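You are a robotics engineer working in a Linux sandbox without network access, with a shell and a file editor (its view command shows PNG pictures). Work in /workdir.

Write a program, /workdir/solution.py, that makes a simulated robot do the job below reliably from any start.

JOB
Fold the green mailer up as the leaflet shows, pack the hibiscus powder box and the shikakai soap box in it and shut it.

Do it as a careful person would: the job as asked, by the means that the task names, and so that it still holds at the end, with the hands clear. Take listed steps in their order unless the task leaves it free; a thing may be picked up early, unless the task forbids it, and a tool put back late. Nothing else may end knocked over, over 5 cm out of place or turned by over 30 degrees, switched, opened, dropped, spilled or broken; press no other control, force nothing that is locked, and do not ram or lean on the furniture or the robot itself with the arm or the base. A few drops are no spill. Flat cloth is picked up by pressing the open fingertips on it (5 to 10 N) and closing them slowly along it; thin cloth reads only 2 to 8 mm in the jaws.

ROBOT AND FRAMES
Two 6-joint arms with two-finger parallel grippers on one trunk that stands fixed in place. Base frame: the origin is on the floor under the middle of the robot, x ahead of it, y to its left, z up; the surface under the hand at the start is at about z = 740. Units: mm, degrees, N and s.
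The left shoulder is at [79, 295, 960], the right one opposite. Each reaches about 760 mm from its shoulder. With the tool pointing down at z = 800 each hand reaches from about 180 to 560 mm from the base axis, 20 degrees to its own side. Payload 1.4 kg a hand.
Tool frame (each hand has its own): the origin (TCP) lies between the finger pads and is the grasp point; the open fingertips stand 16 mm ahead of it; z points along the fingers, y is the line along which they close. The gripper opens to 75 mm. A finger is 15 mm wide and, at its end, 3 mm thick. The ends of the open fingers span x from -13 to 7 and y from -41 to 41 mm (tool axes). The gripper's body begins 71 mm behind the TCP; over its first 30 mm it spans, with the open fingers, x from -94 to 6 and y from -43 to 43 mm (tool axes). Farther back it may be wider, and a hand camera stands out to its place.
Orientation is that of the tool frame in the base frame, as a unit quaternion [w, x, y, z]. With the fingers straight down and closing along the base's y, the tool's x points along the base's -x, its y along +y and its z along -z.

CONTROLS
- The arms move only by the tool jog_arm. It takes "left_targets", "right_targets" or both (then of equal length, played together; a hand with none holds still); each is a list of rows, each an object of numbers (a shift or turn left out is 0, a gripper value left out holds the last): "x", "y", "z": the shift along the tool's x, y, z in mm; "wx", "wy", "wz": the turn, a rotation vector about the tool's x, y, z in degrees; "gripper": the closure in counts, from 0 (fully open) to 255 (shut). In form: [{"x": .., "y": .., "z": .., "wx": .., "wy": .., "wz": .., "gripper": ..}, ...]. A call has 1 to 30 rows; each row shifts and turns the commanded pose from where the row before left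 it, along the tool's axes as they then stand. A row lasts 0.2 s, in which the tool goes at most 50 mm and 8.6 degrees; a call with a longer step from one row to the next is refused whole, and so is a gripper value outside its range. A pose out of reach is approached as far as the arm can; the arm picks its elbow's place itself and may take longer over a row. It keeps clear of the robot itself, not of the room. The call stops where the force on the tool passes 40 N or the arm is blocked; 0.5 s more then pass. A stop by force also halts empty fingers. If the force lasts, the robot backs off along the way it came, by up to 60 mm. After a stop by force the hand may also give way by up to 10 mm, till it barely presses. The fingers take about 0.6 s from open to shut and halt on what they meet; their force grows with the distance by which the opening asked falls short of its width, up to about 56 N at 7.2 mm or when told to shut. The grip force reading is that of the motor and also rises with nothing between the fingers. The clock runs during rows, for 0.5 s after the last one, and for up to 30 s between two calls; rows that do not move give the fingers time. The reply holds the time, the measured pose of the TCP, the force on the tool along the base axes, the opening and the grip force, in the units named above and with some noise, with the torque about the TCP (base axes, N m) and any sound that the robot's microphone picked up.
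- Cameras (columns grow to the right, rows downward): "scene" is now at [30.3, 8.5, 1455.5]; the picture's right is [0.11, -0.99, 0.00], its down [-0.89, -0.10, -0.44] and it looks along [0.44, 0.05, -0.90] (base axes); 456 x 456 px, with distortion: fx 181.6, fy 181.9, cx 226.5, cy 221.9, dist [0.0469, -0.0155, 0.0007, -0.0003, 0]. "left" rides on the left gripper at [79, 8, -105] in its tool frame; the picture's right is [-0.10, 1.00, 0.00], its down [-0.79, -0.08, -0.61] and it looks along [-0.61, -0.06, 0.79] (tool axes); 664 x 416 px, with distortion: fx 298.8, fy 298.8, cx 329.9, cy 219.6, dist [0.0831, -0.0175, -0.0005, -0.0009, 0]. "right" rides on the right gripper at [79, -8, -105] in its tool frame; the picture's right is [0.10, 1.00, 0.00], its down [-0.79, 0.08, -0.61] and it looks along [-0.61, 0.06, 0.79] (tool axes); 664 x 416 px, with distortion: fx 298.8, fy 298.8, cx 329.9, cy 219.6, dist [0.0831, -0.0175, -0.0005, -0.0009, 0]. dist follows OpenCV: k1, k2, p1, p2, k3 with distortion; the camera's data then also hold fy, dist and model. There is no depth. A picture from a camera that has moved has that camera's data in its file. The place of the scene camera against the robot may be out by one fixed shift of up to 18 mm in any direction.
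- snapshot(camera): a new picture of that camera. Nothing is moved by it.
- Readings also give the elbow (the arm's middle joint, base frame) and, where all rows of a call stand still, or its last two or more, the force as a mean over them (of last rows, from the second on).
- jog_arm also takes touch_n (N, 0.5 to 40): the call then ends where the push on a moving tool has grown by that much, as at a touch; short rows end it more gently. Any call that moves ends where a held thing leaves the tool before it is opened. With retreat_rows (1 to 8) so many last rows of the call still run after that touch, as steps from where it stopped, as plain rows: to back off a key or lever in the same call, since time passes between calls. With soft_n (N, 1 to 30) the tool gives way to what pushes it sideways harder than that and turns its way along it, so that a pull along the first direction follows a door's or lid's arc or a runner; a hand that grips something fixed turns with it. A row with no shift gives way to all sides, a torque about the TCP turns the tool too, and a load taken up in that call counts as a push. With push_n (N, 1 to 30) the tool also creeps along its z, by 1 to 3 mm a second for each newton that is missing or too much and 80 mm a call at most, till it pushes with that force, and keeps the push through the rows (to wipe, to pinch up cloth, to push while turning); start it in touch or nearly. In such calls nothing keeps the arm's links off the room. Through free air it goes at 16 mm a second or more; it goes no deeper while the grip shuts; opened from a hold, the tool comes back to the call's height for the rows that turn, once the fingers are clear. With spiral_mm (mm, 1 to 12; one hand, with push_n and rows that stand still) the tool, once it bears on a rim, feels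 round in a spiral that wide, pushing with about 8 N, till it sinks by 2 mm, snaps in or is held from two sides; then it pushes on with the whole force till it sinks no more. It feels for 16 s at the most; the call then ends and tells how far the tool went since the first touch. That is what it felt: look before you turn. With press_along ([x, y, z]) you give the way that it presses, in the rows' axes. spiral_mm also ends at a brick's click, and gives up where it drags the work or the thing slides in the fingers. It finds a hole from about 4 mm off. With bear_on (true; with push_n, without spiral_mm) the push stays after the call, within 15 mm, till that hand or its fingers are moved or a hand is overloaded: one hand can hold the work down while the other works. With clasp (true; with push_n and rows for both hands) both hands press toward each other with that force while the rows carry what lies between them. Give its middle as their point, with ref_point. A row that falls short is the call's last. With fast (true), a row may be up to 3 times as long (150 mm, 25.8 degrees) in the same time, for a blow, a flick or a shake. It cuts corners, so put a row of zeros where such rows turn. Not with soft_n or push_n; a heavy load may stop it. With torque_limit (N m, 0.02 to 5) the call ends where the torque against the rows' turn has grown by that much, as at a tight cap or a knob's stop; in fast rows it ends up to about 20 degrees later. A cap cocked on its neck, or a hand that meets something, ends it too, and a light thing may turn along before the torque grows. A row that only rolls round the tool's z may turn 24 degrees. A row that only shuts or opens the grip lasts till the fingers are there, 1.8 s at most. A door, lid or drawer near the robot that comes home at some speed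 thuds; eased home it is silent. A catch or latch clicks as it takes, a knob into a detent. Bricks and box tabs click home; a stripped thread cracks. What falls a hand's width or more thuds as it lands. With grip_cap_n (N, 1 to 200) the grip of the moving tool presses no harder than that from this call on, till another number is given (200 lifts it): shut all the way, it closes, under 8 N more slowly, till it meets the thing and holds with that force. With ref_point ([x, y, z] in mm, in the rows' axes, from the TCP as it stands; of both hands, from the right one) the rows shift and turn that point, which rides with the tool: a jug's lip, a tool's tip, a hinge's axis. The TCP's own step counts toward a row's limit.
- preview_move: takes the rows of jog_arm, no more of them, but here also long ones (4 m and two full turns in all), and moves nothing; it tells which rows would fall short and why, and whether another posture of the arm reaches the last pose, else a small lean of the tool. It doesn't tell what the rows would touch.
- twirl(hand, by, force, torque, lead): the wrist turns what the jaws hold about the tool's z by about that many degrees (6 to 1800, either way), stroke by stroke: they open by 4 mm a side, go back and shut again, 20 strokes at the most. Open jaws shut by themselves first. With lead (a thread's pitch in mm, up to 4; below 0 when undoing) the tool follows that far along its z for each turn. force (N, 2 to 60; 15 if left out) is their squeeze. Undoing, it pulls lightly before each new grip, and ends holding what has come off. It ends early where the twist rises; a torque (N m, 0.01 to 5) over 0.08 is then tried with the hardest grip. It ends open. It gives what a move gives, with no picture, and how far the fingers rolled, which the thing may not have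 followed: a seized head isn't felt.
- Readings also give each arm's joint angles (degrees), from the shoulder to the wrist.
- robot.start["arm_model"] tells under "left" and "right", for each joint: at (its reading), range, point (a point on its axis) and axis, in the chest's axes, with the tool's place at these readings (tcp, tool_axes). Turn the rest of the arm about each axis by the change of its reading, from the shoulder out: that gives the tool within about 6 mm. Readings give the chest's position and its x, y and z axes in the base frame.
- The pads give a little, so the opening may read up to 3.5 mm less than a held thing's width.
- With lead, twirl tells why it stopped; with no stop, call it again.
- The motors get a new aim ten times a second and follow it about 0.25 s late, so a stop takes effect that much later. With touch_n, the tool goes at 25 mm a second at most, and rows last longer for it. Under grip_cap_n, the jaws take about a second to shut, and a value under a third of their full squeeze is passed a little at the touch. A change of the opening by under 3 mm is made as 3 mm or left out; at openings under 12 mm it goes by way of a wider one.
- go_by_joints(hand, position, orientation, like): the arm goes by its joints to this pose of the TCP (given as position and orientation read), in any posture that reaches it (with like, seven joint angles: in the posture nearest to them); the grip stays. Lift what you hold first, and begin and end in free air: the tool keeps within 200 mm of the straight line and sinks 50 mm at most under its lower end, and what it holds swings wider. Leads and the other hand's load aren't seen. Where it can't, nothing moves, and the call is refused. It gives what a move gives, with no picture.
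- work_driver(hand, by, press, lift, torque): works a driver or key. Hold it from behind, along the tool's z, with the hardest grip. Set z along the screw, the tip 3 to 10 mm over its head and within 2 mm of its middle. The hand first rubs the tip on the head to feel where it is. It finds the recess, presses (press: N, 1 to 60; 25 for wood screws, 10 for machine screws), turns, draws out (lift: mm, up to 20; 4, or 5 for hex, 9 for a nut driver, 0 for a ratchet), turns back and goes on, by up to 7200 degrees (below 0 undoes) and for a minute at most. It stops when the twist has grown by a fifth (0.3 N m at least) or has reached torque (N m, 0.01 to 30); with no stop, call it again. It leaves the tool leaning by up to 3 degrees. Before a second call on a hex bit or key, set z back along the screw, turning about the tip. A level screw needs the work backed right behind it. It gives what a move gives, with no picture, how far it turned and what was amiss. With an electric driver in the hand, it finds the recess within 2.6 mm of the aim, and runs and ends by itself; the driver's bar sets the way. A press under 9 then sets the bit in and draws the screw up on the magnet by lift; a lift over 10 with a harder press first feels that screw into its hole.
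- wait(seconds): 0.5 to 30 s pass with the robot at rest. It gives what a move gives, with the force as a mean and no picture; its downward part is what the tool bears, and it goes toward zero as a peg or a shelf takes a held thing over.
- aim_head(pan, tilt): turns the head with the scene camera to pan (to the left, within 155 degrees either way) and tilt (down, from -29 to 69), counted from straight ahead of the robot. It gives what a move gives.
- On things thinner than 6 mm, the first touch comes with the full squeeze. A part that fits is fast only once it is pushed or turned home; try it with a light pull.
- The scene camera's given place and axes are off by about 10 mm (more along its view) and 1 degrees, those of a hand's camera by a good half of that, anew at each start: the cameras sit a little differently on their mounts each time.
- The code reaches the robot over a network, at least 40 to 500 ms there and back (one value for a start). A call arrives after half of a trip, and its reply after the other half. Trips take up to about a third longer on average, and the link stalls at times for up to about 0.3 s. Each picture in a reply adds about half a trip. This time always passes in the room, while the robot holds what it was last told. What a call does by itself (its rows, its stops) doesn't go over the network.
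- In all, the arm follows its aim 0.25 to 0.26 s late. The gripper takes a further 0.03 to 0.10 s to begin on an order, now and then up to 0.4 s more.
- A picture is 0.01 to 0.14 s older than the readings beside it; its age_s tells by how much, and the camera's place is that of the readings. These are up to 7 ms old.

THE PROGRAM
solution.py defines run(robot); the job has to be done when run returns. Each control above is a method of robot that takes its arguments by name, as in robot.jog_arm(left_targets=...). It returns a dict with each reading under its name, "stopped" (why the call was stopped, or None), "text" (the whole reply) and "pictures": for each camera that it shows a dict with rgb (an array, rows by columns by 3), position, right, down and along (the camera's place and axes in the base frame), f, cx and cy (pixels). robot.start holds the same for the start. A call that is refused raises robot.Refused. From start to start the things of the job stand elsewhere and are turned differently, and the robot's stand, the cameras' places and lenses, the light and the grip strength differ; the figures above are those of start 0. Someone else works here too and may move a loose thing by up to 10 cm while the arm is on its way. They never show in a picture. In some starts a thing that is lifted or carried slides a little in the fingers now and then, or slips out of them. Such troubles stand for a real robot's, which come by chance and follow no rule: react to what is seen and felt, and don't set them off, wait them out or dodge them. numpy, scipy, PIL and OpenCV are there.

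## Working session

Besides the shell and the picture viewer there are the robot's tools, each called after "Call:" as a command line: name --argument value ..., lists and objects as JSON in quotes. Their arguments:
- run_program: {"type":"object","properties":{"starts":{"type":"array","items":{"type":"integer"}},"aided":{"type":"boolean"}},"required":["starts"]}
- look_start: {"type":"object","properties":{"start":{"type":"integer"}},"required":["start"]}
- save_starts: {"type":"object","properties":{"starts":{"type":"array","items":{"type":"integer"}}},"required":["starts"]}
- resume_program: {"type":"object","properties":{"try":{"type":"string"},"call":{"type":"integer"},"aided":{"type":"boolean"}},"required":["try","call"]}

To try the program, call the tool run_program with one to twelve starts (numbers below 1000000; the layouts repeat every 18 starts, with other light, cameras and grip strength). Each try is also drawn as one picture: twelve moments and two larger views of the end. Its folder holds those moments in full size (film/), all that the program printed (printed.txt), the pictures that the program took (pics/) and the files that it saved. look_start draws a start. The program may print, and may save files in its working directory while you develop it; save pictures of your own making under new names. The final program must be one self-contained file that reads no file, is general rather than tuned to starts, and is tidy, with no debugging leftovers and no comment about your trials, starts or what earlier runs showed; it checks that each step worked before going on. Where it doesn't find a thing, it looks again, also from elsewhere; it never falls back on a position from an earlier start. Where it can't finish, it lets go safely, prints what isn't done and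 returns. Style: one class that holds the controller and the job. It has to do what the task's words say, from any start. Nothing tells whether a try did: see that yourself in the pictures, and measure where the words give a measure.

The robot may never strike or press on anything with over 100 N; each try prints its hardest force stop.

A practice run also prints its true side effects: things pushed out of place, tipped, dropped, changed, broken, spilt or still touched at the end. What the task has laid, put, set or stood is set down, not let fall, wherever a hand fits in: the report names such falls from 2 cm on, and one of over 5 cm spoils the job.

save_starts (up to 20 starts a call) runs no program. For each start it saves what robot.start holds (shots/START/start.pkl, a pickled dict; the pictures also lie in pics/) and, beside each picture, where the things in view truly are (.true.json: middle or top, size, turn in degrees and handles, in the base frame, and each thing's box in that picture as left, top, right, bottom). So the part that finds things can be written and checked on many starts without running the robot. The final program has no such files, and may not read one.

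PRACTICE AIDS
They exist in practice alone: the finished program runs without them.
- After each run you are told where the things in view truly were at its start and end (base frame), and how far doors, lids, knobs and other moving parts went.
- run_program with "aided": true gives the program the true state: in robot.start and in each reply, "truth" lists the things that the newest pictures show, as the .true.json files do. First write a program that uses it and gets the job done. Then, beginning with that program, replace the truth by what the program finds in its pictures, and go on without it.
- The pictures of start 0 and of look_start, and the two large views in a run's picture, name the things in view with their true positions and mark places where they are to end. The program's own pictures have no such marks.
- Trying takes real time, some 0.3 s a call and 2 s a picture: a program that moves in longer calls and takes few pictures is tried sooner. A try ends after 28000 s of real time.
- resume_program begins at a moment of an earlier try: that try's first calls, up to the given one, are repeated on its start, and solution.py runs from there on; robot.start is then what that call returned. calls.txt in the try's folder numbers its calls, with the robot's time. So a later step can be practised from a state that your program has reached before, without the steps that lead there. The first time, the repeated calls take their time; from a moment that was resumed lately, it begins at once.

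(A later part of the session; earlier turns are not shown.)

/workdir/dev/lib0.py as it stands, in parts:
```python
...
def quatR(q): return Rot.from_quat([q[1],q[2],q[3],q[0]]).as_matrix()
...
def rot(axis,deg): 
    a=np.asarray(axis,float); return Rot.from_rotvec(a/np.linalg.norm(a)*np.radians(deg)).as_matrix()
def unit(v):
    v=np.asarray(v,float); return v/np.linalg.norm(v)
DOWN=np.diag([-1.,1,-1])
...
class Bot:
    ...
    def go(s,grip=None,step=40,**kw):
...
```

```bash
cd /workdir; cat > dev/kin.py <<'E'
QLIM=np.array([[-148,173],[-88,118],[2,175],[-88,88],[2,178],[-118,118]],float)
SIDE={'left':1,'right':-1}
def Rx(a):
    c,s=np.cos(np.radians(a)),np.sin(np.radians(a)); return np.array([[1,0,0],[0,c,-s],[0,s,c]])
def Ry(a):
    c,s=np.cos(np.radians(a)),np.sin(np.radians(a)); return np.array([[c,0,s],[0,1,0],[-s,0,c]])
def Rz(a):
    c,s=np.cos(np.radians(a)),np.sin(np.radians(a)); return np.array([[c,-s,0],[s,c,0],[0,0,1]])
def fk(h,q,full=False):
    s=SIDE[h]; R=Rz(-s*q[0]); b=np.array([60,300.*s,960]); sh=b+R@[20,0,0]
    R2=R@Ry(q[1]); el=sh+R2@[0,0,264]
    R3=R2@Ry(q[2]-90); wr=el+R3@[245,0,60]
    R4=R3@Ry(q[3]-90); W=wr+R4@[0,0,-74]
    R5=R4@Rx(s*(q[4]-90)); R6=R5@Rz(s*q[5])
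    p=W+R6@[-44,0,-166.3]
    if full: return p,R6@DOWN,[b,sh,el,wr,W],[-s*Z,R[:,1],R[:,1],R[:,1],s*R4[:,0],s*R5[:,2]]
    return p,R6@DOWN
def ik(h,p,Rt):
    s=SIDE[h]; R6=Rt@DOWN; W=np.asarray(p,float)-R6@[-44,0,-166.3]-[60,300.*s,960]
    a=np.degrees(np.arctan2(W[1],W[0])); M=Rz(-a)@R6
    pitch=np.degrees(np.arctan2(M[0,2],M[2,2])); side=np.degrees(-np.arcsin(np.clip(M[1,2],-1,1))); roll=np.degrees(np.arctan2(M[1,0],M[1,1]))
    w=np.array([np.hypot(W[0],W[1])-20,0,W[2]])-Ry(pitch)@[0,0,-74]
    d=np.hypot(w[0],w[2]); L=np.hypot(245,60)
    c=(d*d-264**2-L*L)/(2*264*L)
    bend=np.degrees(np.arccos(np.clip(c,-1,1)))
    q2=np.degrees(np.arctan2(w[0],w[2])-np.arctan2(L*np.sin(np.radians(bend)),264+L*np.cos(np.radians(bend))))
    q3=bend+np.degrees(np.arctan2(60,245))
    q=np.array([-s*a,q2,q3,pitch+180-q2-q3,90+s*side,s*roll])
    m=min((q-QLIM[:,0]).min(),(QLIM[:,1]-q).min(),(264+L-d)/2)
    return q,m
E
cat > /tmp/t.py <<'E'
exec(open('/workdir/dev/lib0.py').read());exec(open('/workdir/dev/kin.py').read())
for s in range(0,18,3):
  d=pickle.load(open(f'/workdir/shots/{s}/start.pkl','rb'))
  for h in SIDE:
    q=np.delete(d[h+'_joint angles'],2);p,R=fk(h,q)
    print(p-d[h+'_position'],np.degrees(Rot.from_matrix(R@quatR(d[h+'_orientation']).T).as_rotvec()),ik(h,p,R)[0]-q,ik(h,p,R)[1])
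print(fk('right',[25.6, 65.2, 17.6, 61.7, 106.0, 19.8])[0],[640-25.5,-30-39.4,960-16.5])
E
python3 /tmp/t.py
```

```text
[-0.2  0.3 -0.2] [ 0.  0. -0.] [ 0. -0. -0.  0.  0.  0.] 16.19999999999999
[0.2 0.4 0.2] [ 0.  -0.1 -0. ] [ 0. -0.  0.  0.  0.  0.] 10.5
[-0.2  0.2 -0. ] [ 0.1 -0.1  0.1] [-0. -0.  0. -0.  0. -0.] 12.800000000000011
[ 0.4  0.1 -0.1] [ 0.   0.1 -0.1] [ 0. -0.  0.  0.  0.  0.] 12.599999999999994
[-0.2 -0.2  0. ] [ 0.1 -0.1  0. ] [ 0.  0.  0.  0.  0. -0.] 7.5
[ 0.2 -0.3  0.1] [ 0.  -0.1  0. ] [ 0. -0.  0. -0.  0.  0.] 2.6000000000000654
[-0.1  0.  -0. ] [ 0.   0.1 -0. ] [ 0.  0. -0.  0.  0.  0.] 9.899999999999991
[-0.1 -0.  -0.1] [ 0. -0.  0.] [ 0.  0. -0.  0.  0. -0.] 3.3999999999999915
[ 0.3  0.  -0.1] [-0. -0.  0.] [ 0.  0. -0.  0.  0.  0.] 15.899999999999991
[ 0.1 -0.1  0.1] [0.1 0.1 0. ] [-0.  0. -0.  0.  0. -0.] 12.899999999999949
[-0.2  0.2 -0.1] [ 0.  -0.   0.1] [-0. -0.  0.  0.  0. -0.] 3.2999999999999687
[-0.4  0.5 -0.4] [-0.   0.   0.1] [ 0. -0.  0.  0.  0. -0.] 11.200000000000003
[614.4 -69.3 943.2] [614.5, -69.4, 943.5]
```

```bash
cd /workdir; cat >> dev/lib0.py <<'E'
    def snap(s,cam,name=None):
        r=s.r.snapshot(camera=cam)
        if not hasattr(s,'log'): s.log=[]
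        s.log.append(dict(name=name,cam=cam,pic=r['pictures'][cam],read={k:v for k,v in s.last.items() if k not in('pictures',)},truth=r.get('truth')))
        pickle.dump(s.log,open('log.pkl','wb'))
        return r['pictures'][cam]
E
cat > dev/e2.py <<'E'
def run(robot):
    b=Bot(robot)
    print(robot.start.get('truth')[:2])
    # blank from above with the right camera
    b.go(left=([300,330,1000],DOWN))
    for p,R in [([380,-80,1000],Ry(8)@DOWN),([460,-80,950],Ry(12)@DOWN),([450,50,900],Rz(30)@Ry(12)@DOWN),([450,-150,860],Rz(0)@Ry(20)@DOWN),([560,-100,900],Rz(0)@Ry(0)@DOWN)]:
        print(ik('right',p,R))
        if ik('right',p,R)[1]>0:
            b.go(right=(p,R)); b.snap('right','blank')
    b.go(right=([350,-250,950],DOWN))
    # left gripper seen by the right camera
    pr,Rr=[360,-70,880],Rx(62)@Rz(90)@DOWN
    print(ik('right',pr,Rr))
    b.go(right=(pr,Rr))
    for yaw in (0,-90,60):
        R=Rz(yaw)@DOWN
        print(ik('left',[360,70,830],R))
        b.go(left=([360,90,830],R),grip=0); b.snap('right','grip')
        b.go(left=([360,90,830],R),grip=255); b.go(left=([360,90,830],R)); b.snap('right','grip')
    b.snap('left','closed')
    r=robot.jog_arm(left_targets=[dict(x=-40)]*12)
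    print(r['text'],r['stopped'])
E
cat dev/lib0.py dev/kin.py dev/e2.py > solution.py
```

```text
(no output)
```

Call:
run_program --starts '[13]' --aided true

```text
start 13: the program ran to its end; ended at 29 s after 20 calls; force stops 0; side effects: none; picture: runs/003_start13/film.png
truly, at the start (base frame, mm): green mailer middle [409.0, -35.0, 741.0], turned -80.0 degrees; hibiscus powder box middle [502.0, 205.0, 749.0], turned 17.0 degrees; green mailer inside top [413.0, -35.0, 743.0], turned -80.0 degrees; shikakai soap box middle [372.0, 252.0, 749.0], turned -177.0 degrees; green mailer left inner wall middle [376.0, 156.0, 741.0], turned to 0.0 degrees (shut 90.0, open 0.0); green mailer left wall top middle [382.0, 122.0, 741.0], turned to 0.0 degrees (shut 90.0, open 0.0); green mailer left outer wall middle [388.0, 88.0, 741.0], turned to -0.0 degrees (shut 90.0, open 0.0); green mailer left front ear middle [304.0, 63.0, 741.0], turned to -0.0 degrees (shut 90.0, open 0.0); folded uniform shorts middle [378.0, -617.0, 763.0], turned -90.0 degrees; green mailer left back ear middle [475.0, 93.0, 741.0], turned to 0.0 degrees (shut 90.0, open 0.0); folded uniform shorts middle [366.0, -627.0, 747.0], turned -91.0 degrees; green mailer right inner wall middle [442.0, -227.0, 741.0], turned to 0.0 degrees (shut 90.0, open 0.0); green mailer left lid wing middle [563.0, 98.0, 741.0], turned to 0.0 degrees (shut 90.0, open 0.0); green mailer front wall middle [323.0, -50.0, 741.0], turned to 0.0 degrees (shut 90.0, open 0.0); green mailer right front ear middle [343.0, -163.0, 741.0], turned to -0.0 degrees (shut 90.0, open 0.0); green mailer right wall top middle [436.0, -193.0, 741.0], turned to 0.0 degrees (shut 90.0, open 0.0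)
truly, at the end (base frame, mm): green mailer middle [409.0, -35.0, 741.0], turned -80.0 degrees; hibiscus powder box middle [502.0, 205.0, 749.0], turned 17.0 degrees; green mailer inside top [413.0, -35.0, 743.0], turned -80.0 degrees; shikakai soap box middle [372.0, 252.0, 749.0], turned -177.0 degrees; green mailer front wall middle [323.0, -50.0, 741.0], turned to 0.0 degrees (shut 90.0, open 0.0); green mailer right front ear middle [343.0, -163.0, 741.0], turned to -0.0 degrees (shut 90.0, open 0.0); green mailer right outer wall middle [431.0, -159.0, 741.0], turned to -0.0 degrees (shut 90.0, open 0.0); green mailer left front ear middle [304.0, 63.0, 741.0], turned to -0.0 degrees (shut 90.0, open 0.0); green mailer back wall middle [496.0, -20.0, 741.0], turned to -0.0 degrees (shut 90.0, open 0.0); green mailer left outer wall middle [388.0, 88.0, 741.0], turned to -0.0 degrees (shut 90.0, open 0.0); green mailer right inner wall middle [442.0, -227.0, 741.0], turned to 0.0 degrees (shut 90.0, open 0.0); green mailer left wall top middle [382.0, 122.0, 741.0], turned to 0.0 degrees (shut 90.0, open 0.0); green mailer left back ear middle [475.0, 93.0, 741.0], turned to 0.0 degrees (shut 90.0, open 0.0); green mailer left inner wall middle [376.0, 156.0, 741.0], turned to 0.0 degrees (shut 90.0, open 0.0); green mailer left lid wing middle [563.0, 98.0, 741.0], turned to 0.0 degrees (shut 90.0, open 0.0); green mailer lid middle [581.0, -6.0, 741.0], turned to -0.0 degrees (shut 90.0, open 0.0)
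truly, parts that move: green mailer left inner wall turns from 90 (shut) to 0 (open) degrees: 0 at the start, 0 to 0 on the way, 0 at the end; green mailer left wall top turns from 90 (shut) to 0 (open) degrees: 0 at the start, 0 to 0 on the way, 0 at the end; green mailer left outer wall turns from 90 (shut) to 0 (open) degrees: -0 at the start, -0 to -0 on the way, -0 at the end; green mailer left front ear turns from 90 (shut) to 0 (open) degrees: -0 at the start, -0 to -0 on the way, -0 at the end; green mailer left back ear turns from 90 (shut) to 0 (open) degrees: 0 at the start, 0 to 0 on the way, 0 at the end; green mailer right inner wall turns from 90 (shut) to 0 (open) degrees: 0 at the start, 0 to 0 on the way, 0 at the end; green mailer left lid wing turns from 90 (shut) to 0 (open) degrees: 0 at the start, 0 to 0 on the way, 0 at the end; green mailer front wall turns from 90 (shut) to 0 (open) degrees: 0 at the start, 0 to 0 on the way, 0 at the end
  90. 830.] err [-0.9 -1.3  1.7] rot [ 0.1 -0.1 -0.2] F [-0.5, 1.5, -0.7] q [31.7, 35.3, 0.0, 92.6, 52.0, 90.1, 31.4] None
t 11.5 left cmd [360.  90. 830.] err [-0.9 -1.3  1.7] rot [ 0.1 -0.1 -0.2] F [-0.8, 0.9, 0.1] q [31.7, 35.3, 0.0, 92.6, 52.0, 90.1, 31.4] None
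(array([ 42.4,  36.2,  91.6,  52.2,  90. , -47.6]), np.float64(35.795305190897395))
t 15.0 left cmd [360.  90. 830.] err [-0.1 -1.1 -0.9] rot [0.2 0.2 0.2] F [-0.6, -0.3, 0.8] q [40.4, 34.1, 0.0, 95.4, 50.9, 90.2, -49.3] None
t 16.6 left cmd [360.  90. 830.] err [ 0.1 -0.2 -0.4] rot [ 0.2  0.2 -0.1] F [1.9, -1.8, -0.7] q [40.3, 33.9, 0.0, 95.6, 50.8, 90.0, -49.8] None
t 17.5 left cmd [360.  90. 830.] err [-0.1 -0.2 -0.5] rot [ 0.2  0.3 -0.1] F [1.3, -0.7, -0.5] q [40.3, 33.9, 0.0, 95.6, 50.8, 90.0, -49.8] None
(array([ 30.8,  30. , 101.7,  48.3,  90. ,  90.8]), np.float64(27.207305468379204))
t 22.5 left cmd [360.  90. 830.] err [-1.  -0.2 -1.8] rot [-0.1  0.6 -0.3] F [-1.8, -0.1, 0.6] q [28.1, 28.6, 0.0, 104.5, 47.4, 89.7, 87.8] None
t 24.3 left cmd [360.  90. 830.] err [-1.2  0.2 -1.1] rot [ 0.1  0.5 -0.3] F [-1.5, -0.2, -0.2] q [28.1, 28.5, 0.0, 104.5, 47.5, 89.9, 87.9] None
t 25.2 left cmd [360.  90. 830.] err [-1.2  0.2 -1.1] rot [ 0.1  0.5 -0.3] F [0.5, -0.5, 0.1] q [28.1, 28.5, 0.0, 104.4, 47.5, 89.9, 87.9] None
time: 28.5
left_position: [520.6, 338.6, 834.6]
left_orientation: [-0.025, -0.463, 0.886, 0.012]
left_wrist_force: [8.2, 0.8, 0.1]
left_torque: [0.01, 0.07, 0.02]
left_opening: 0.0
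left_gripper_force: 41.4
left_joint angles: [-8.6, 61.9, 0.0, 44.5, 76.9, 90.4, 46.6]
left_elbow: [310.1, 338.0, 1084.9]
left hand out of reach, approached as far as the arm can: row 10 (row 10: joint 4 at its end (1 is at the shoulder); short by 33.0 mm and 0.0 degrees)
right_position: [360.2, -72.1, 881.5]
right_orientation: [0.365, -0.603, 0.61, 0.363]
right_wrist_force: [2.1, 0.3, -1.4]
right_torque: [0.01, -0.02, -0.01]
right_opening: 75.0
right_gripper_force: 0.1
right_joint angles: [18.8, 12.9, 0.0, 129.1, 6.1, 33.6, -53.1]
right_elbow: [135.1, -273.9, 1217.0]
left joints allow a turn about the tool's z of: [170.0, -70.0]
the left forearm leant on something, up to 28 N
chest position: [0.1, 0.2, 960.0]
chest axes: [[1.0, 0.0, 0.0], [0.0, 1.0, 0.0], [0.0, 0.0, 1.0]]
head pan, tilt: [14.1, 56.2]
stops so far: 1
stopped in row 10 (left hand): the arm was blocked; the commanded pose is now the measured one stopped in row 10 (left hand): the arm was blocked; the commanded pose is now the measured one
```

```bash
cd /workdir; head -20 runs/003_start13/printed.txt; cat > dev/mont.py <<'E'
import sys,glob
from PIL import Image
# usage: mont.py cols scale files...
cols=int(sys.argv[1]);sc=float(sys.argv[2]);f=sys.argv[3:]
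ims=[Image.open(x).convert('RGB') for x in f]
ims=[i.rotate(180) if i.size==(664,416) else i for i in ims]
w=int(max(i.size[0] for i in ims)*sc);h=int(max(i.size[1] for i in ims)*sc)
W=Image.new('RGB',(w*cols,h*((len(f)+cols-1)//cols)))
from PIL import ImageDraw
for i,x in enumerate(ims):
    W.paste(x.resize((int(x.size[0]*sc),int(x.size[1]*sc)),Image.LANCZOS),(w*(i%cols),h*(i//cols)))
    ImageDraw.Draw(W).text((w*(i%cols)+3,h*(i//cols)+3),f[i].split('/')[-1],fill=(255,255,0))
W.save('/workdir/pics/a.png')
E
python3 dev/mont.py 2 1 $(ls runs/003_start13/pics/*.png | tail -7)
```

```text
[{'name': 'green mailer', 'centre': [409.0, -35.0, 741.0], 'size': [186.0, 113.0, 3.0], 'yaw': -80.0, 'tilt': 0, 'foot_top_z': [740.0, 743.0]}, {'name': 'hibiscus powder box', 'centre': [502.0, 205.0, 749.0], 'size': [90.0, 52.0, 19.0], 'yaw': 17.0, 'tilt': 0, 'foot_top_z': [740.0, 759.0]}]
t 1.2 left cmd [ 300.  330. 1000.] err [ 4.  -0.3 -1.8] rot [ 0.5 -0.5  0.3] F [2.5, -0.6, 1.0] q [-5.7, 3.5, 0.0, 96.8, 79.3, 90.4, -5.4] None
(array([ 29.6,  50.8,  28.3, 107.9,  86.1,  29.4]), np.float64(-19.861347894917188))
(array([ 24.7,  67.4,  13.8, 109.7,  85. ,  24.3]), np.float64(-23.394579247145373))
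(array([ 40.4,  74.4,  13.8, 103.6,  87.9,  10.2]), np.float64(-50.89149945573172))
(array([ 17.1,  77.8,  13.8, 107.6,  84.2,  16.1]), np.float64(-19.596646757271486))
(array([20.2, 72.1, 13.8, 94.1, 90. , 20.2]), np.float64(-35.844341606115506))
t 3.0 right cmd [ 350. -250.  950.] err [-0.9  0.1 -2.3] rot [-0.1  0.1  0.2] F [-5.0, -0.8, -0.6] q [8.6, 14.7, 0.0, 95.3, 70.1, 90.1, 8.4] None
(array([ 19.1,  13.4, 128.8,   6.2,  33.4, -53.6]), np.float64(31.447266381136345))
t 6.5 right cmd [360. -70. 880.] err [-1.8 -1.4  0.9] rot [-0.4  0.4 -0.6] F [-1.6, -0.3, 1.1] q [19.1, 12.7, 0.0, 129.2, 6.5, 33.9, -53.0] None
(array([33.8, 37.7, 89. , 53.3, 90. , 33.8]), np.float64(34.74021808822799))
t 9.0 left cmd [360.  90. 830.] err [-0.6 -0.4  1.6] rot [ 0.1  0.  -0.1] F [-1.4, 1.0, -0.5] q [31.6, 35.3, 0.0, 92.6, 52.0, 90.1, 31.5] None
t 10.6 left cmd [360.  90. 830.] err [-0.9 -1.3  1.7] rot [ 0.1 -0.1 -0.2] F [-0.5, 1.5, -0.7] q [31.7, 35.3, 0.0, 92.6, 52.0, 90.1, 31.4] None
t 11.5 left cmd [360.  90. 830.] err [-0.9 -1.3  1.7] rot [ 0.1 -0.1 -0.2] F [-0.8, 0.9, 0.1] q [31.7, 35.3, 0.0, 92.6, 52.0, 90.1, 31.4] None
(array([ 42.4,  36.2,  91.6,  52.2,  90. , -47.6]), np.float64(35.795305190897395))
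t 15.0 left cmd [360.  90. 830.] err [-0.1 -1.1 -0.9] rot [0.2 0.2 0.2] F [-0.6, -0.3, 0.8] q [40.4, 34.1, 0.0, 95.4, 50.9, 90.2, -49.3] None
t 16.6 left cmd [360.  90. 830.] err [ 0.1 -0.2 -0.4] rot [ 0.2  0.2 -0.1] F [1.9, -1.8, -0.7] q [40.3, 33.9, 0.0, 95.6, 50.8, 90.0, -49.8] None
t 17.5 left cmd [360.  90. 830.] err [-0.1 -0.2 -0.5] rot [ 0.2  0.3 -0.1] F [1.3, -0.7, -0.5] q [40.3, 33.9, 0.0, 95.6, 50.8, 90.0, -49.8] None
(array([ 30.8,  30. , 101.7,  48.3,  90. ,  90.8]), np.float64(27.207305468379204))
t 22.5 left cmd [360.  90. 830.] err [-1.  -0.2 -1.8] rot [-0.1  0.6 -0.3] F [-1.8, -0.1, 0.6] q [28.1, 28.6, 0.0, 104.5, 47.4, 89.7, 87.8] None
```

View /workdir/pics/a.png

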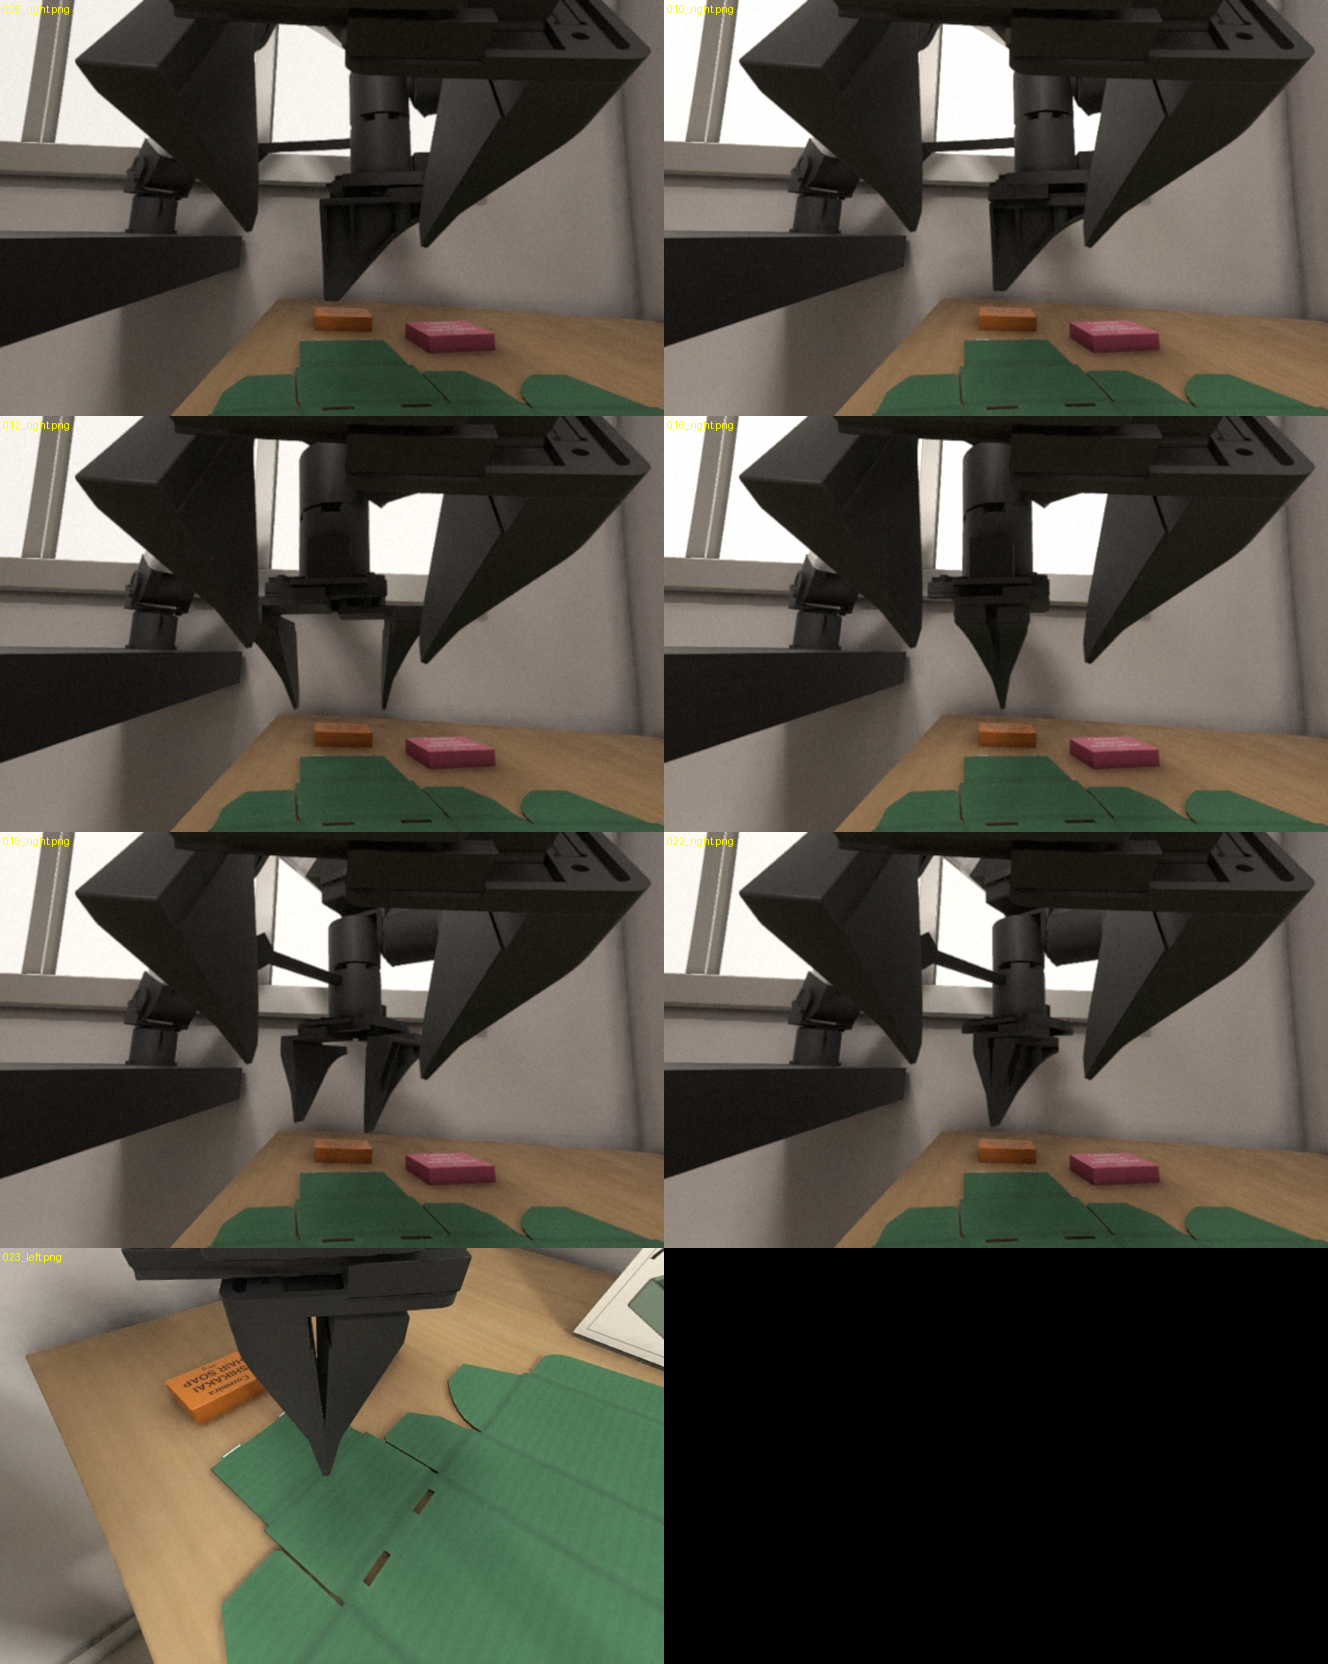

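```bash
cd /workdir; python3 -c "
from PIL import Image
import numpy as np
def L(n):
    a=np.array(Image.open(f'runs/003_start13/pics/{n}_right.png').convert('RGB').rotate(180))/255.
    return Image.fromarray((np.clip(a*2.2,0,1)**0.8*255).astype('uint8'))
W=Image.new('RGB',(1500,1100))
for i,(n,box) in enumerate([('010',(300,90,450,310)),('016',(255,90,405,310)),('012',(265,90,415,310))]):
    W.paste(L(n).crop(box).resize((500,733),Image.LANCZOS),(500*i,0))
W.paste(L('022').crop((240,20,460,310)).resize((278,367),Image.LANCZOS),(0,733))
W.save('pics/a.png')"; cat runs/003_start13/pics/010_right.json
```

```text
{"position": [364.1, -201.3, 861.0], "right": [-0.9959, -0.0382, -0.0825], "down": [-0.075, -0.1694, 0.9827], "along": [-0.0515, 0.9848, 0.1658], "f": 298.8, "cx": 329.9, "cy": 219.6, "fy": 298.8, "dist": [0.0831, -0.0175, -0.0005, -0.0009, 0], "model": "radial", "age_s": 0.022}
```

View /workdir/pics/a.png

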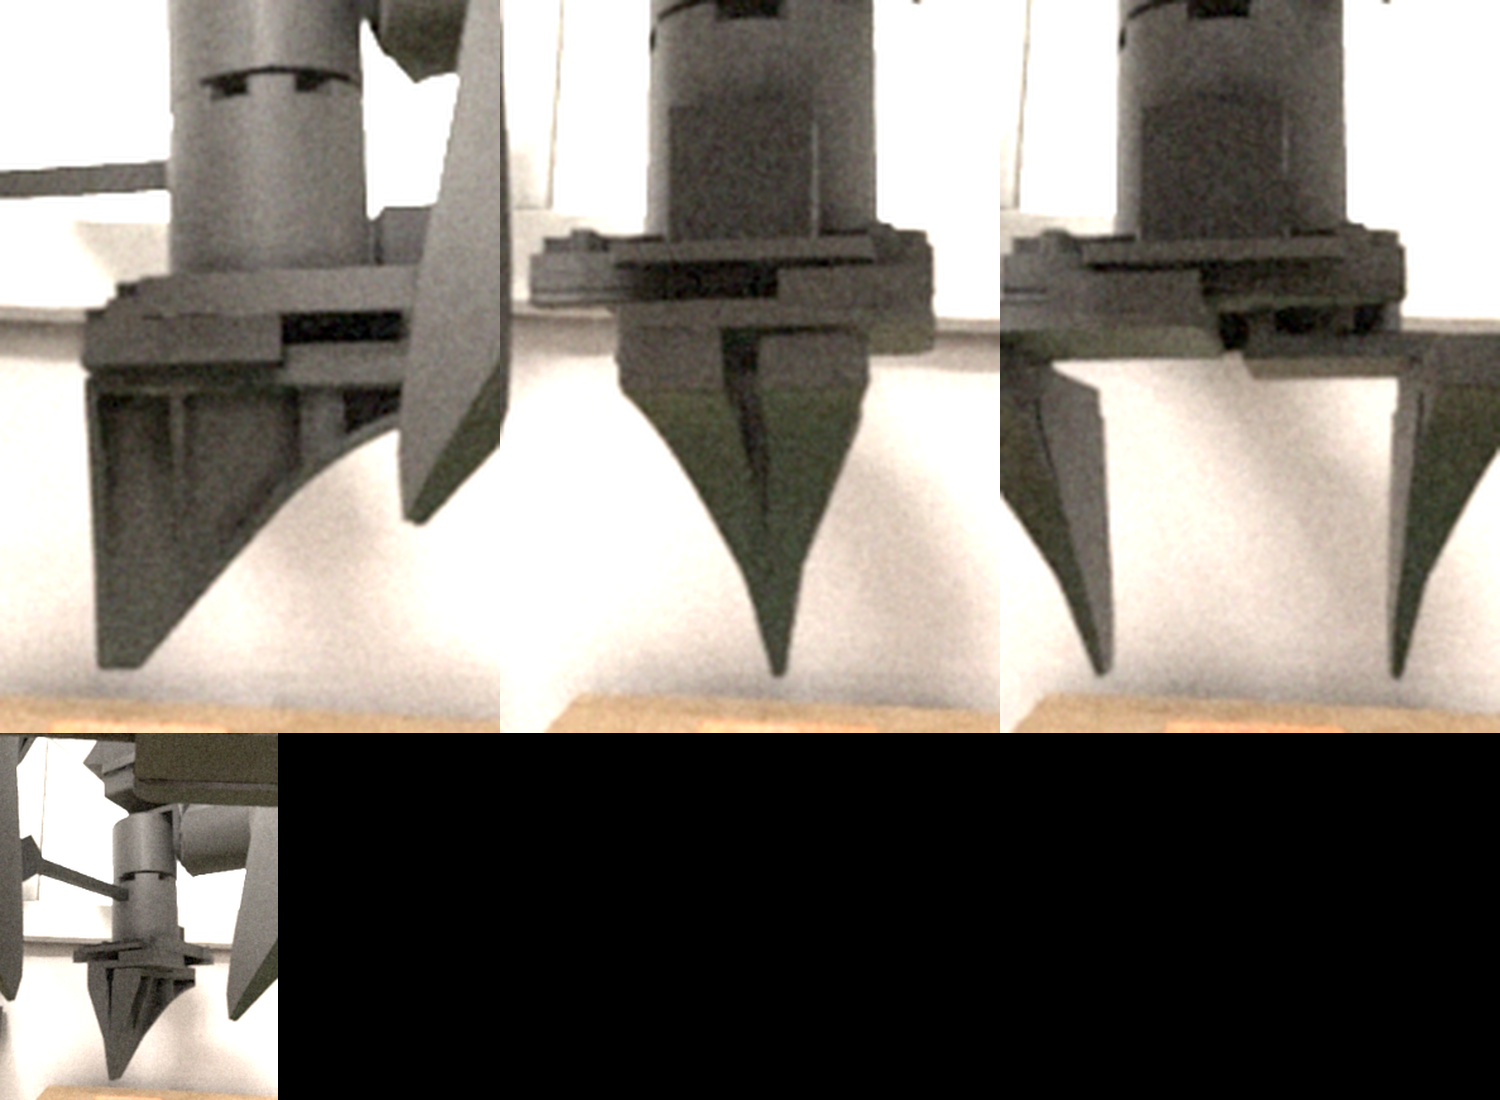

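```bash
cd /workdir; cat > dev/cam.py <<'E'
def cam_mount(start,h):
    p=start['pictures'][h]; P=np.array(start[h+'_position']); R=quatR(start[h+'_orientation'])
    return R.T@(p['position']-P), R.T@np.array([p['right'],p['down'],p['along']]).T
def view_pose(mount,h,eye,at,tilt_up=12):
    t,C=mount; best=None
    a=unit(np.array(at,float)-eye); e=unit(np.cross(a,X if abs(a[0])<.9 else Y))
    for roll in range(0,360,5):
        r=rot(a,roll)@e; Rc=np.array([r,np.cross(a,r),a]).T@Rx(-tilt_up)
        R=Rc@C.T; u,_,v=np.linalg.svd(R); R=u@v; p=np.array(eye,float)-R@t
        m=ik(h,p,R)[1]
        if best is None or m>best[0]: best=(m,p,R)
    return best
E
cat > dev/e3.py <<'E'
def run(robot):
    b=Bot(robot)
    m=robot.start['truth'][0]; c=np.array(m['centre']); M=Rz(m['yaw'])
    b.go(left=([300,330,1000],DOWN))
    home={'left':([300,330,1000],DOWN),'right':([300,-330,1000],DOWN)}
    for h,pts in (('right',[(0,60,330),(140,0,190),(90,-60,170),(100,150,200),(60,230,200),(0,0,240)]),('left',[(0,60,330),(-140,0,190),(-90,-60,170),(-100,150,200),(0,0,240)])):
        mt=cam_mount(robot.start,h)
        print(mt)
        for x,y,z in pts:
            at=c+M@[x,y,0]; eye=at+[0,0,z]+0.3*z*unit([60-at[0],300*SIDE[h]-at[1],0])
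            mm,p,R=view_pose(mt,h,eye,at)
            print(mm,p)
            if mm>2:
                b.go(grip=255,**{h:(p,R)}); b.snap(h,'blank')
        b.go(**{h:home[h]})
    b.snap('scene')
E
cat dev/lib0.py dev/kin.py dev/cam.py dev/e3.py > solution.py
```

```text
(no output)
```

Call:
run_program --starts '[13]' --aided true

```text
start 13: the program ran to its end; ended at 43 s after 26 calls; force stops 0; side effects: none; picture: runs/004_start13/film.png
truly, at the start (base frame, mm): green mailer middle [409.0, -35.0, 741.0], turned -80.0 degrees; hibiscus powder box middle [502.0, 205.0, 749.0], turned 17.0 degrees; green mailer inside top [413.0, -35.0, 743.0], turned -80.0 degrees; shikakai soap box middle [372.0, 252.0, 749.0], turned -177.0 degrees; green mailer left inner wall middle [376.0, 156.0, 741.0], turned to 0.0 degrees (shut 90.0, open 0.0); green mailer left wall top middle [382.0, 122.0, 741.0], turned to 0.0 degrees (shut 90.0, open 0.0); green mailer left outer wall middle [388.0, 88.0, 741.0], turned to -0.0 degrees (shut 90.0, open 0.0); green mailer left front ear middle [304.0, 63.0, 741.0], turned to -0.0 degrees (shut 90.0, open 0.0); folded uniform shorts middle [378.0, -617.0, 763.0], turned -90.0 degrees; green mailer left back ear middle [475.0, 93.0, 741.0], turned to 0.0 degrees (shut 90.0, open 0.0); folded uniform shorts middle [366.0, -627.0, 747.0], turned -91.0 degrees; green mailer right inner wall middle [442.0, -227.0, 741.0], turned to 0.0 degrees (shut 90.0, open 0.0); green mailer left lid wing middle [563.0, 98.0, 741.0], turned to 0.0 degrees (shut 90.0, open 0.0); green mailer front wall middle [323.0, -50.0, 741.0], turned to 0.0 degrees (shut 90.0, open 0.0); green mailer right front ear middle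 [343.0, -163.0, 741.0], turned to -0.0 degrees (shut 90.0, open 0.0); green mailer right wall top middle [436.0, -193.0, 741.0], turned to 0.0 degrees (shut 90.0, open 0.0)
truly, at the end (base frame, mm): green mailer middle [409.0, -35.0, 741.0], turned -80.0 degrees; hibiscus powder box middle [502.0, 205.0, 749.0], turned 17.0 degrees; green mailer inside top [413.0, -35.0, 743.0], turned -80.0 degrees; shikakai soap box middle [372.0, 252.0, 749.0], turned -177.0 degrees; green mailer right front ear middle [343.0, -163.0, 741.0], turned to -0.0 degrees (shut 90.0, open 0.0); green mailer right inner wall middle [442.0, -227.0, 741.0], turned to 0.0 degrees (shut 90.0, open 0.0); green mailer left inner wall middle [376.0, 156.0, 741.0], turned to 0.0 degrees (shut 90.0, open 0.0); green mailer right wall top middle [436.0, -193.0, 741.0], turned to 0.0 degrees (shut 90.0, open 0.0); green mailer right outer wall middle [431.0, -159.0, 741.0], turned to -0.0 degrees (shut 90.0, open 0.0); green mailer left wall top middle [382.0, 122.0, 741.0], turned to 0.0 degrees (shut 90.0, open 0.0); green mailer left outer wall middle [388.0, 88.0, 741.0], turned to -0.0 degrees (shut 90.0, open 0.0); green mailer left front ear middle [304.0, 63.0, 741.0], turned to -0.0 degrees (shut 90.0, open 0.0); folded uniform shorts middle [378.0, -617.0, 763.0], turned -90.0 degrees; green mailer front wall middle [323.0, -50.0, 741.0], turned to 0.0 degrees (shut 90.0, open 0.0); folded uniform shorts middle [366.0, -627.0, 747.0], turned -91.0 degrees; green mailer right back ear middle [514.0, -134.0, 741.0], turned to 0.0 degrees (shut 90.0, open 0.0)
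truly, parts that move: green mailer left inner wall turns from 90 (shut) to 0 (open) degrees: 0 at the start, 0 to 0 on the way, 0 at the end; green mailer left wall top turns from 90 (shut) to 0 (open) degrees: 0 at the start, 0 to 0 on the way, 0 at the end; green mailer left outer wall turns from 90 (shut) to 0 (open) degrees: -0 at the start, -0 to -0 on the way, -0 at the end; green mailer left front ear turns from 90 (shut) to 0 (open) degrees: -0 at the start, -0 to -0 on the way, -0 at the end; green mailer left back ear turns from 90 (shut) to 0 (open) degrees: 0 at the start, 0 to 0 on the way, 0 at the end; green mailer right inner wall turns from 90 (shut) to 0 (open) degrees: 0 at the start, 0 to 0 on the way, 0 at the end; green mailer left lid wing turns from 90 (shut) to 0 (open) degrees: 0 at the start, 0 to 0 on the way, 0 at the end; green mailer front wall turns from 90 (shut) to 0 (open) degrees: 0 at the start, 0 to 0 on the way, 0 at the end

       [ 0. , -0.6,  0.8]]))
39.33533947412222 [396.5 -41.  943.7]
t 5.3 right cmd [396.5 -41.  943.7] err [-0.7 -3.2 -0.9] rot [-0.   0.2 -0.2] F [-2.9, -3.4, -0.4] q [54.3, 23.7, 0.0, 95.8, 47.6, 121.3, -78.6] None
57.90663779551306 [ 405.5 -153.3  805.7]
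t 7.3 right cmd [ 405.5 -153.3  805.7] err [ 0.3 -0.7  3. ] rot [-0.  -0.3  0.4] F [-0.8, -2.1, -0.3] q [41.0, 34.9, 0.0, 110.6, 29.0, 120.2, -60.5] None
58.473959729691174 [ 371.1 -161.7  787.4]
t 12.7 right cmd [ 371.1 -161.7  787.4] err [-1.5 -0.8 -2.1] rot [-0.3  0.4  0.1] F [0.5, 1.0, 1.7] q [5.0, 35.8, 0.0, 115.1, 29.7, 62.5, 57.9] None
35.994013338075746 [537.6 -92.7 813.9]
t 18.1 right cmd [537.6 -92.7 813.9] err [-2.7 -0.9 -5.1] rot [-0.4  0.8 -0.3] F [-4.7, -3.4, 1.0] q [37.1, 55.1, 0.0, 74.7, 36.3, 120.5, -81.4] None
14.376505659801722 [604.7 -44.9 812.3]
t 19.8 right cmd [604.7 -44.9 812.3] err [-1.1  1.7  1.9] rot [ 0.  -0.3  0. ] F [2.9, 4.2, -0.8] q [36.7, 67.0, 0.0, 52.7, 37.4, 119.2, -99.3] None
49.884596191025864 [362.4 -36.2 854.9]
t 22.2 right cmd [362.4 -36.2 854.9] err [-1.1  1.5 -3.9] rot [-0.2  0.3  0.3] F [3.1, 4.2, -1.2] q [58.7, 31.8, 0.0, 104.7, 35.2, 120.7, -68.2] None
t 26.4 right cmd [ 300. -330. 1000.] err [-0.7  0.3 -1.2] rot [-0.7  0.   0.1] F [4.2, 0.3, 2.0] q [-5.6, 2.8, 0.0, 97.5, 79.6, 90.7, -5.7] None
(array([  79.3,    8. , -104.2]), array([[-0.1, -0.8, -0.6],
       [ 1. , -0.1, -0.1],
       [ 0. , -0.6,  0.8]]))
37.0041257506974 [398.3  -1.7 945.9]
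t 30.9 left cmd [398.3  -1.7 945.9] err [0.2 1.4 1.1] rot [-0.1  0.1  0.2] F [2.2, -1.4, 1.1] q [57.3, 29.0, 0.0, 87.2, 49.5, 121.0, -80.9] None
57.68857344204281 [354.6  90.2 808.2]
t 33.0 left cmd [354.6  90.2 808.2] err [ 1.7 -0.3  2.9] rot [-0.2 -0.4 -0.2] F [1.0, -3.4, 0.2] q [53.7, 33.4, 0.0, 112.1, 30.2, 119.7, -57.0] None
58.80717044787697 [307.3  32.3 788.5]
t 34.4 left cmd [307.3  32.3 788.5] err [0.3 1.9 1.8] rot [ 0.1 -0.   0.1] F [-1.4, 3.9, 1.0] q [65.1, 37.3, 0.0, 111.0, 28.6, 119.3, -54.9] None
40.63288750533438 [503.5  76.9 816.6]
t 36.6 left cmd [503.5  76.9 816.6] err [ 0.5 -1.   1.3] rot [-0.5 -0.2  0.2] F [-3.2, 1.7, 0.4] q [40.8, 50.4, 0.0, 81.1, 35.1, 120.2, -77.1] None
46.93728774996363 [363.8 -28.1 857.3]
t 38.6 left cmd [363.8 -28.1 857.3] err [ 0.5  0.  -5.4] rot [ 0.4  0.3 -0.2] F [-0.6, 3.5, -1.4] q [62.6, 40.2, 0.0, 90.2, 40.7, 120.3, -69.5] None
t 43.0 left cmd [ 300.  330. 1000.] err [-0.8  0.4 -3.5] rot [0.3 0.2 0. ] F [0.4, 0.7, -0.7] q [-5.9, 3.0, 0.0, 97.9, 79.3, 90.3, -5.9] None
```

```bash
cd /workdir; cat > dev/vis0.py <<'E'
def cam_R(p): return np.array([p['right'],p['down'],p['along']],float).T
def project(p,P,R=None,t=None):
    R=cam_R(p) if R is None else R; t=p['position'] if t is None else t
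    c=(np.asarray(P,float)-t)@R; z=np.maximum(c[...,2],1e-3)
    x=c[...,0]/z;y=c[...,1]/z;k1,k2,p1,p2,k3=p['dist'];r2=np.minimum(x*x+y*y,4.0)
    f=1+r2*(k1+r2*(k2+r2*k3))
    return np.stack([p['f']*(x*f+2*p1*x*y+p2*(r2+2*x*x))+p['cx'],p['fy']*(y*f+p1*(r2+2*y*y)+2*p2*x*y)+p['cy']],-1)
def ortho(p,c,M,box,sc,R=None,t=None):
    xs=np.arange(box[0],box[1],1/sc);ys=np.arange(box[3],box[2],-1/sc)
    gx,gy=np.meshgrid(xs,ys);P=c+np.stack([gx,gy,0*gx],-1)@M.T
    uv=project(p,P,R,t).astype('f4')
    return cv2.remap(p['rgb'],uv[...,0],uv[...,1],cv2.INTER_CUBIC)
E
cat > /tmp/t.py <<'E'
for f in ('lib0','kin','vis0'): exec(open(f'/workdir/dev/{f}.py').read())
L=pickle.load(open('/workdir/runs/004_start13/log.pkl','rb'))
c=np.array([409,-35,742.7]);M=Rz(-80.2)
ims=[ortho(l['pic'],c,M,(-250,250,-150,310),0.8) for l in L]
for im in ims:
    for x in (-93.3,93.3): cv2.line(im,(int((x+250)*.8),0),(int((x+250)*.8),400),(255,0,0))
    for y in (-56.5,56.5): cv2.line(im,(0,int((310-y)*.8)),(400,int((310-y)*.8)),(255,0,0))
Image.fromarray(np.vstack([np.hstack(ims[i:i+4]) for i in (0,4,8)])).save('/workdir/pics/a.png')
E
python3 /tmp/t.py
```

```text
(no output)
```

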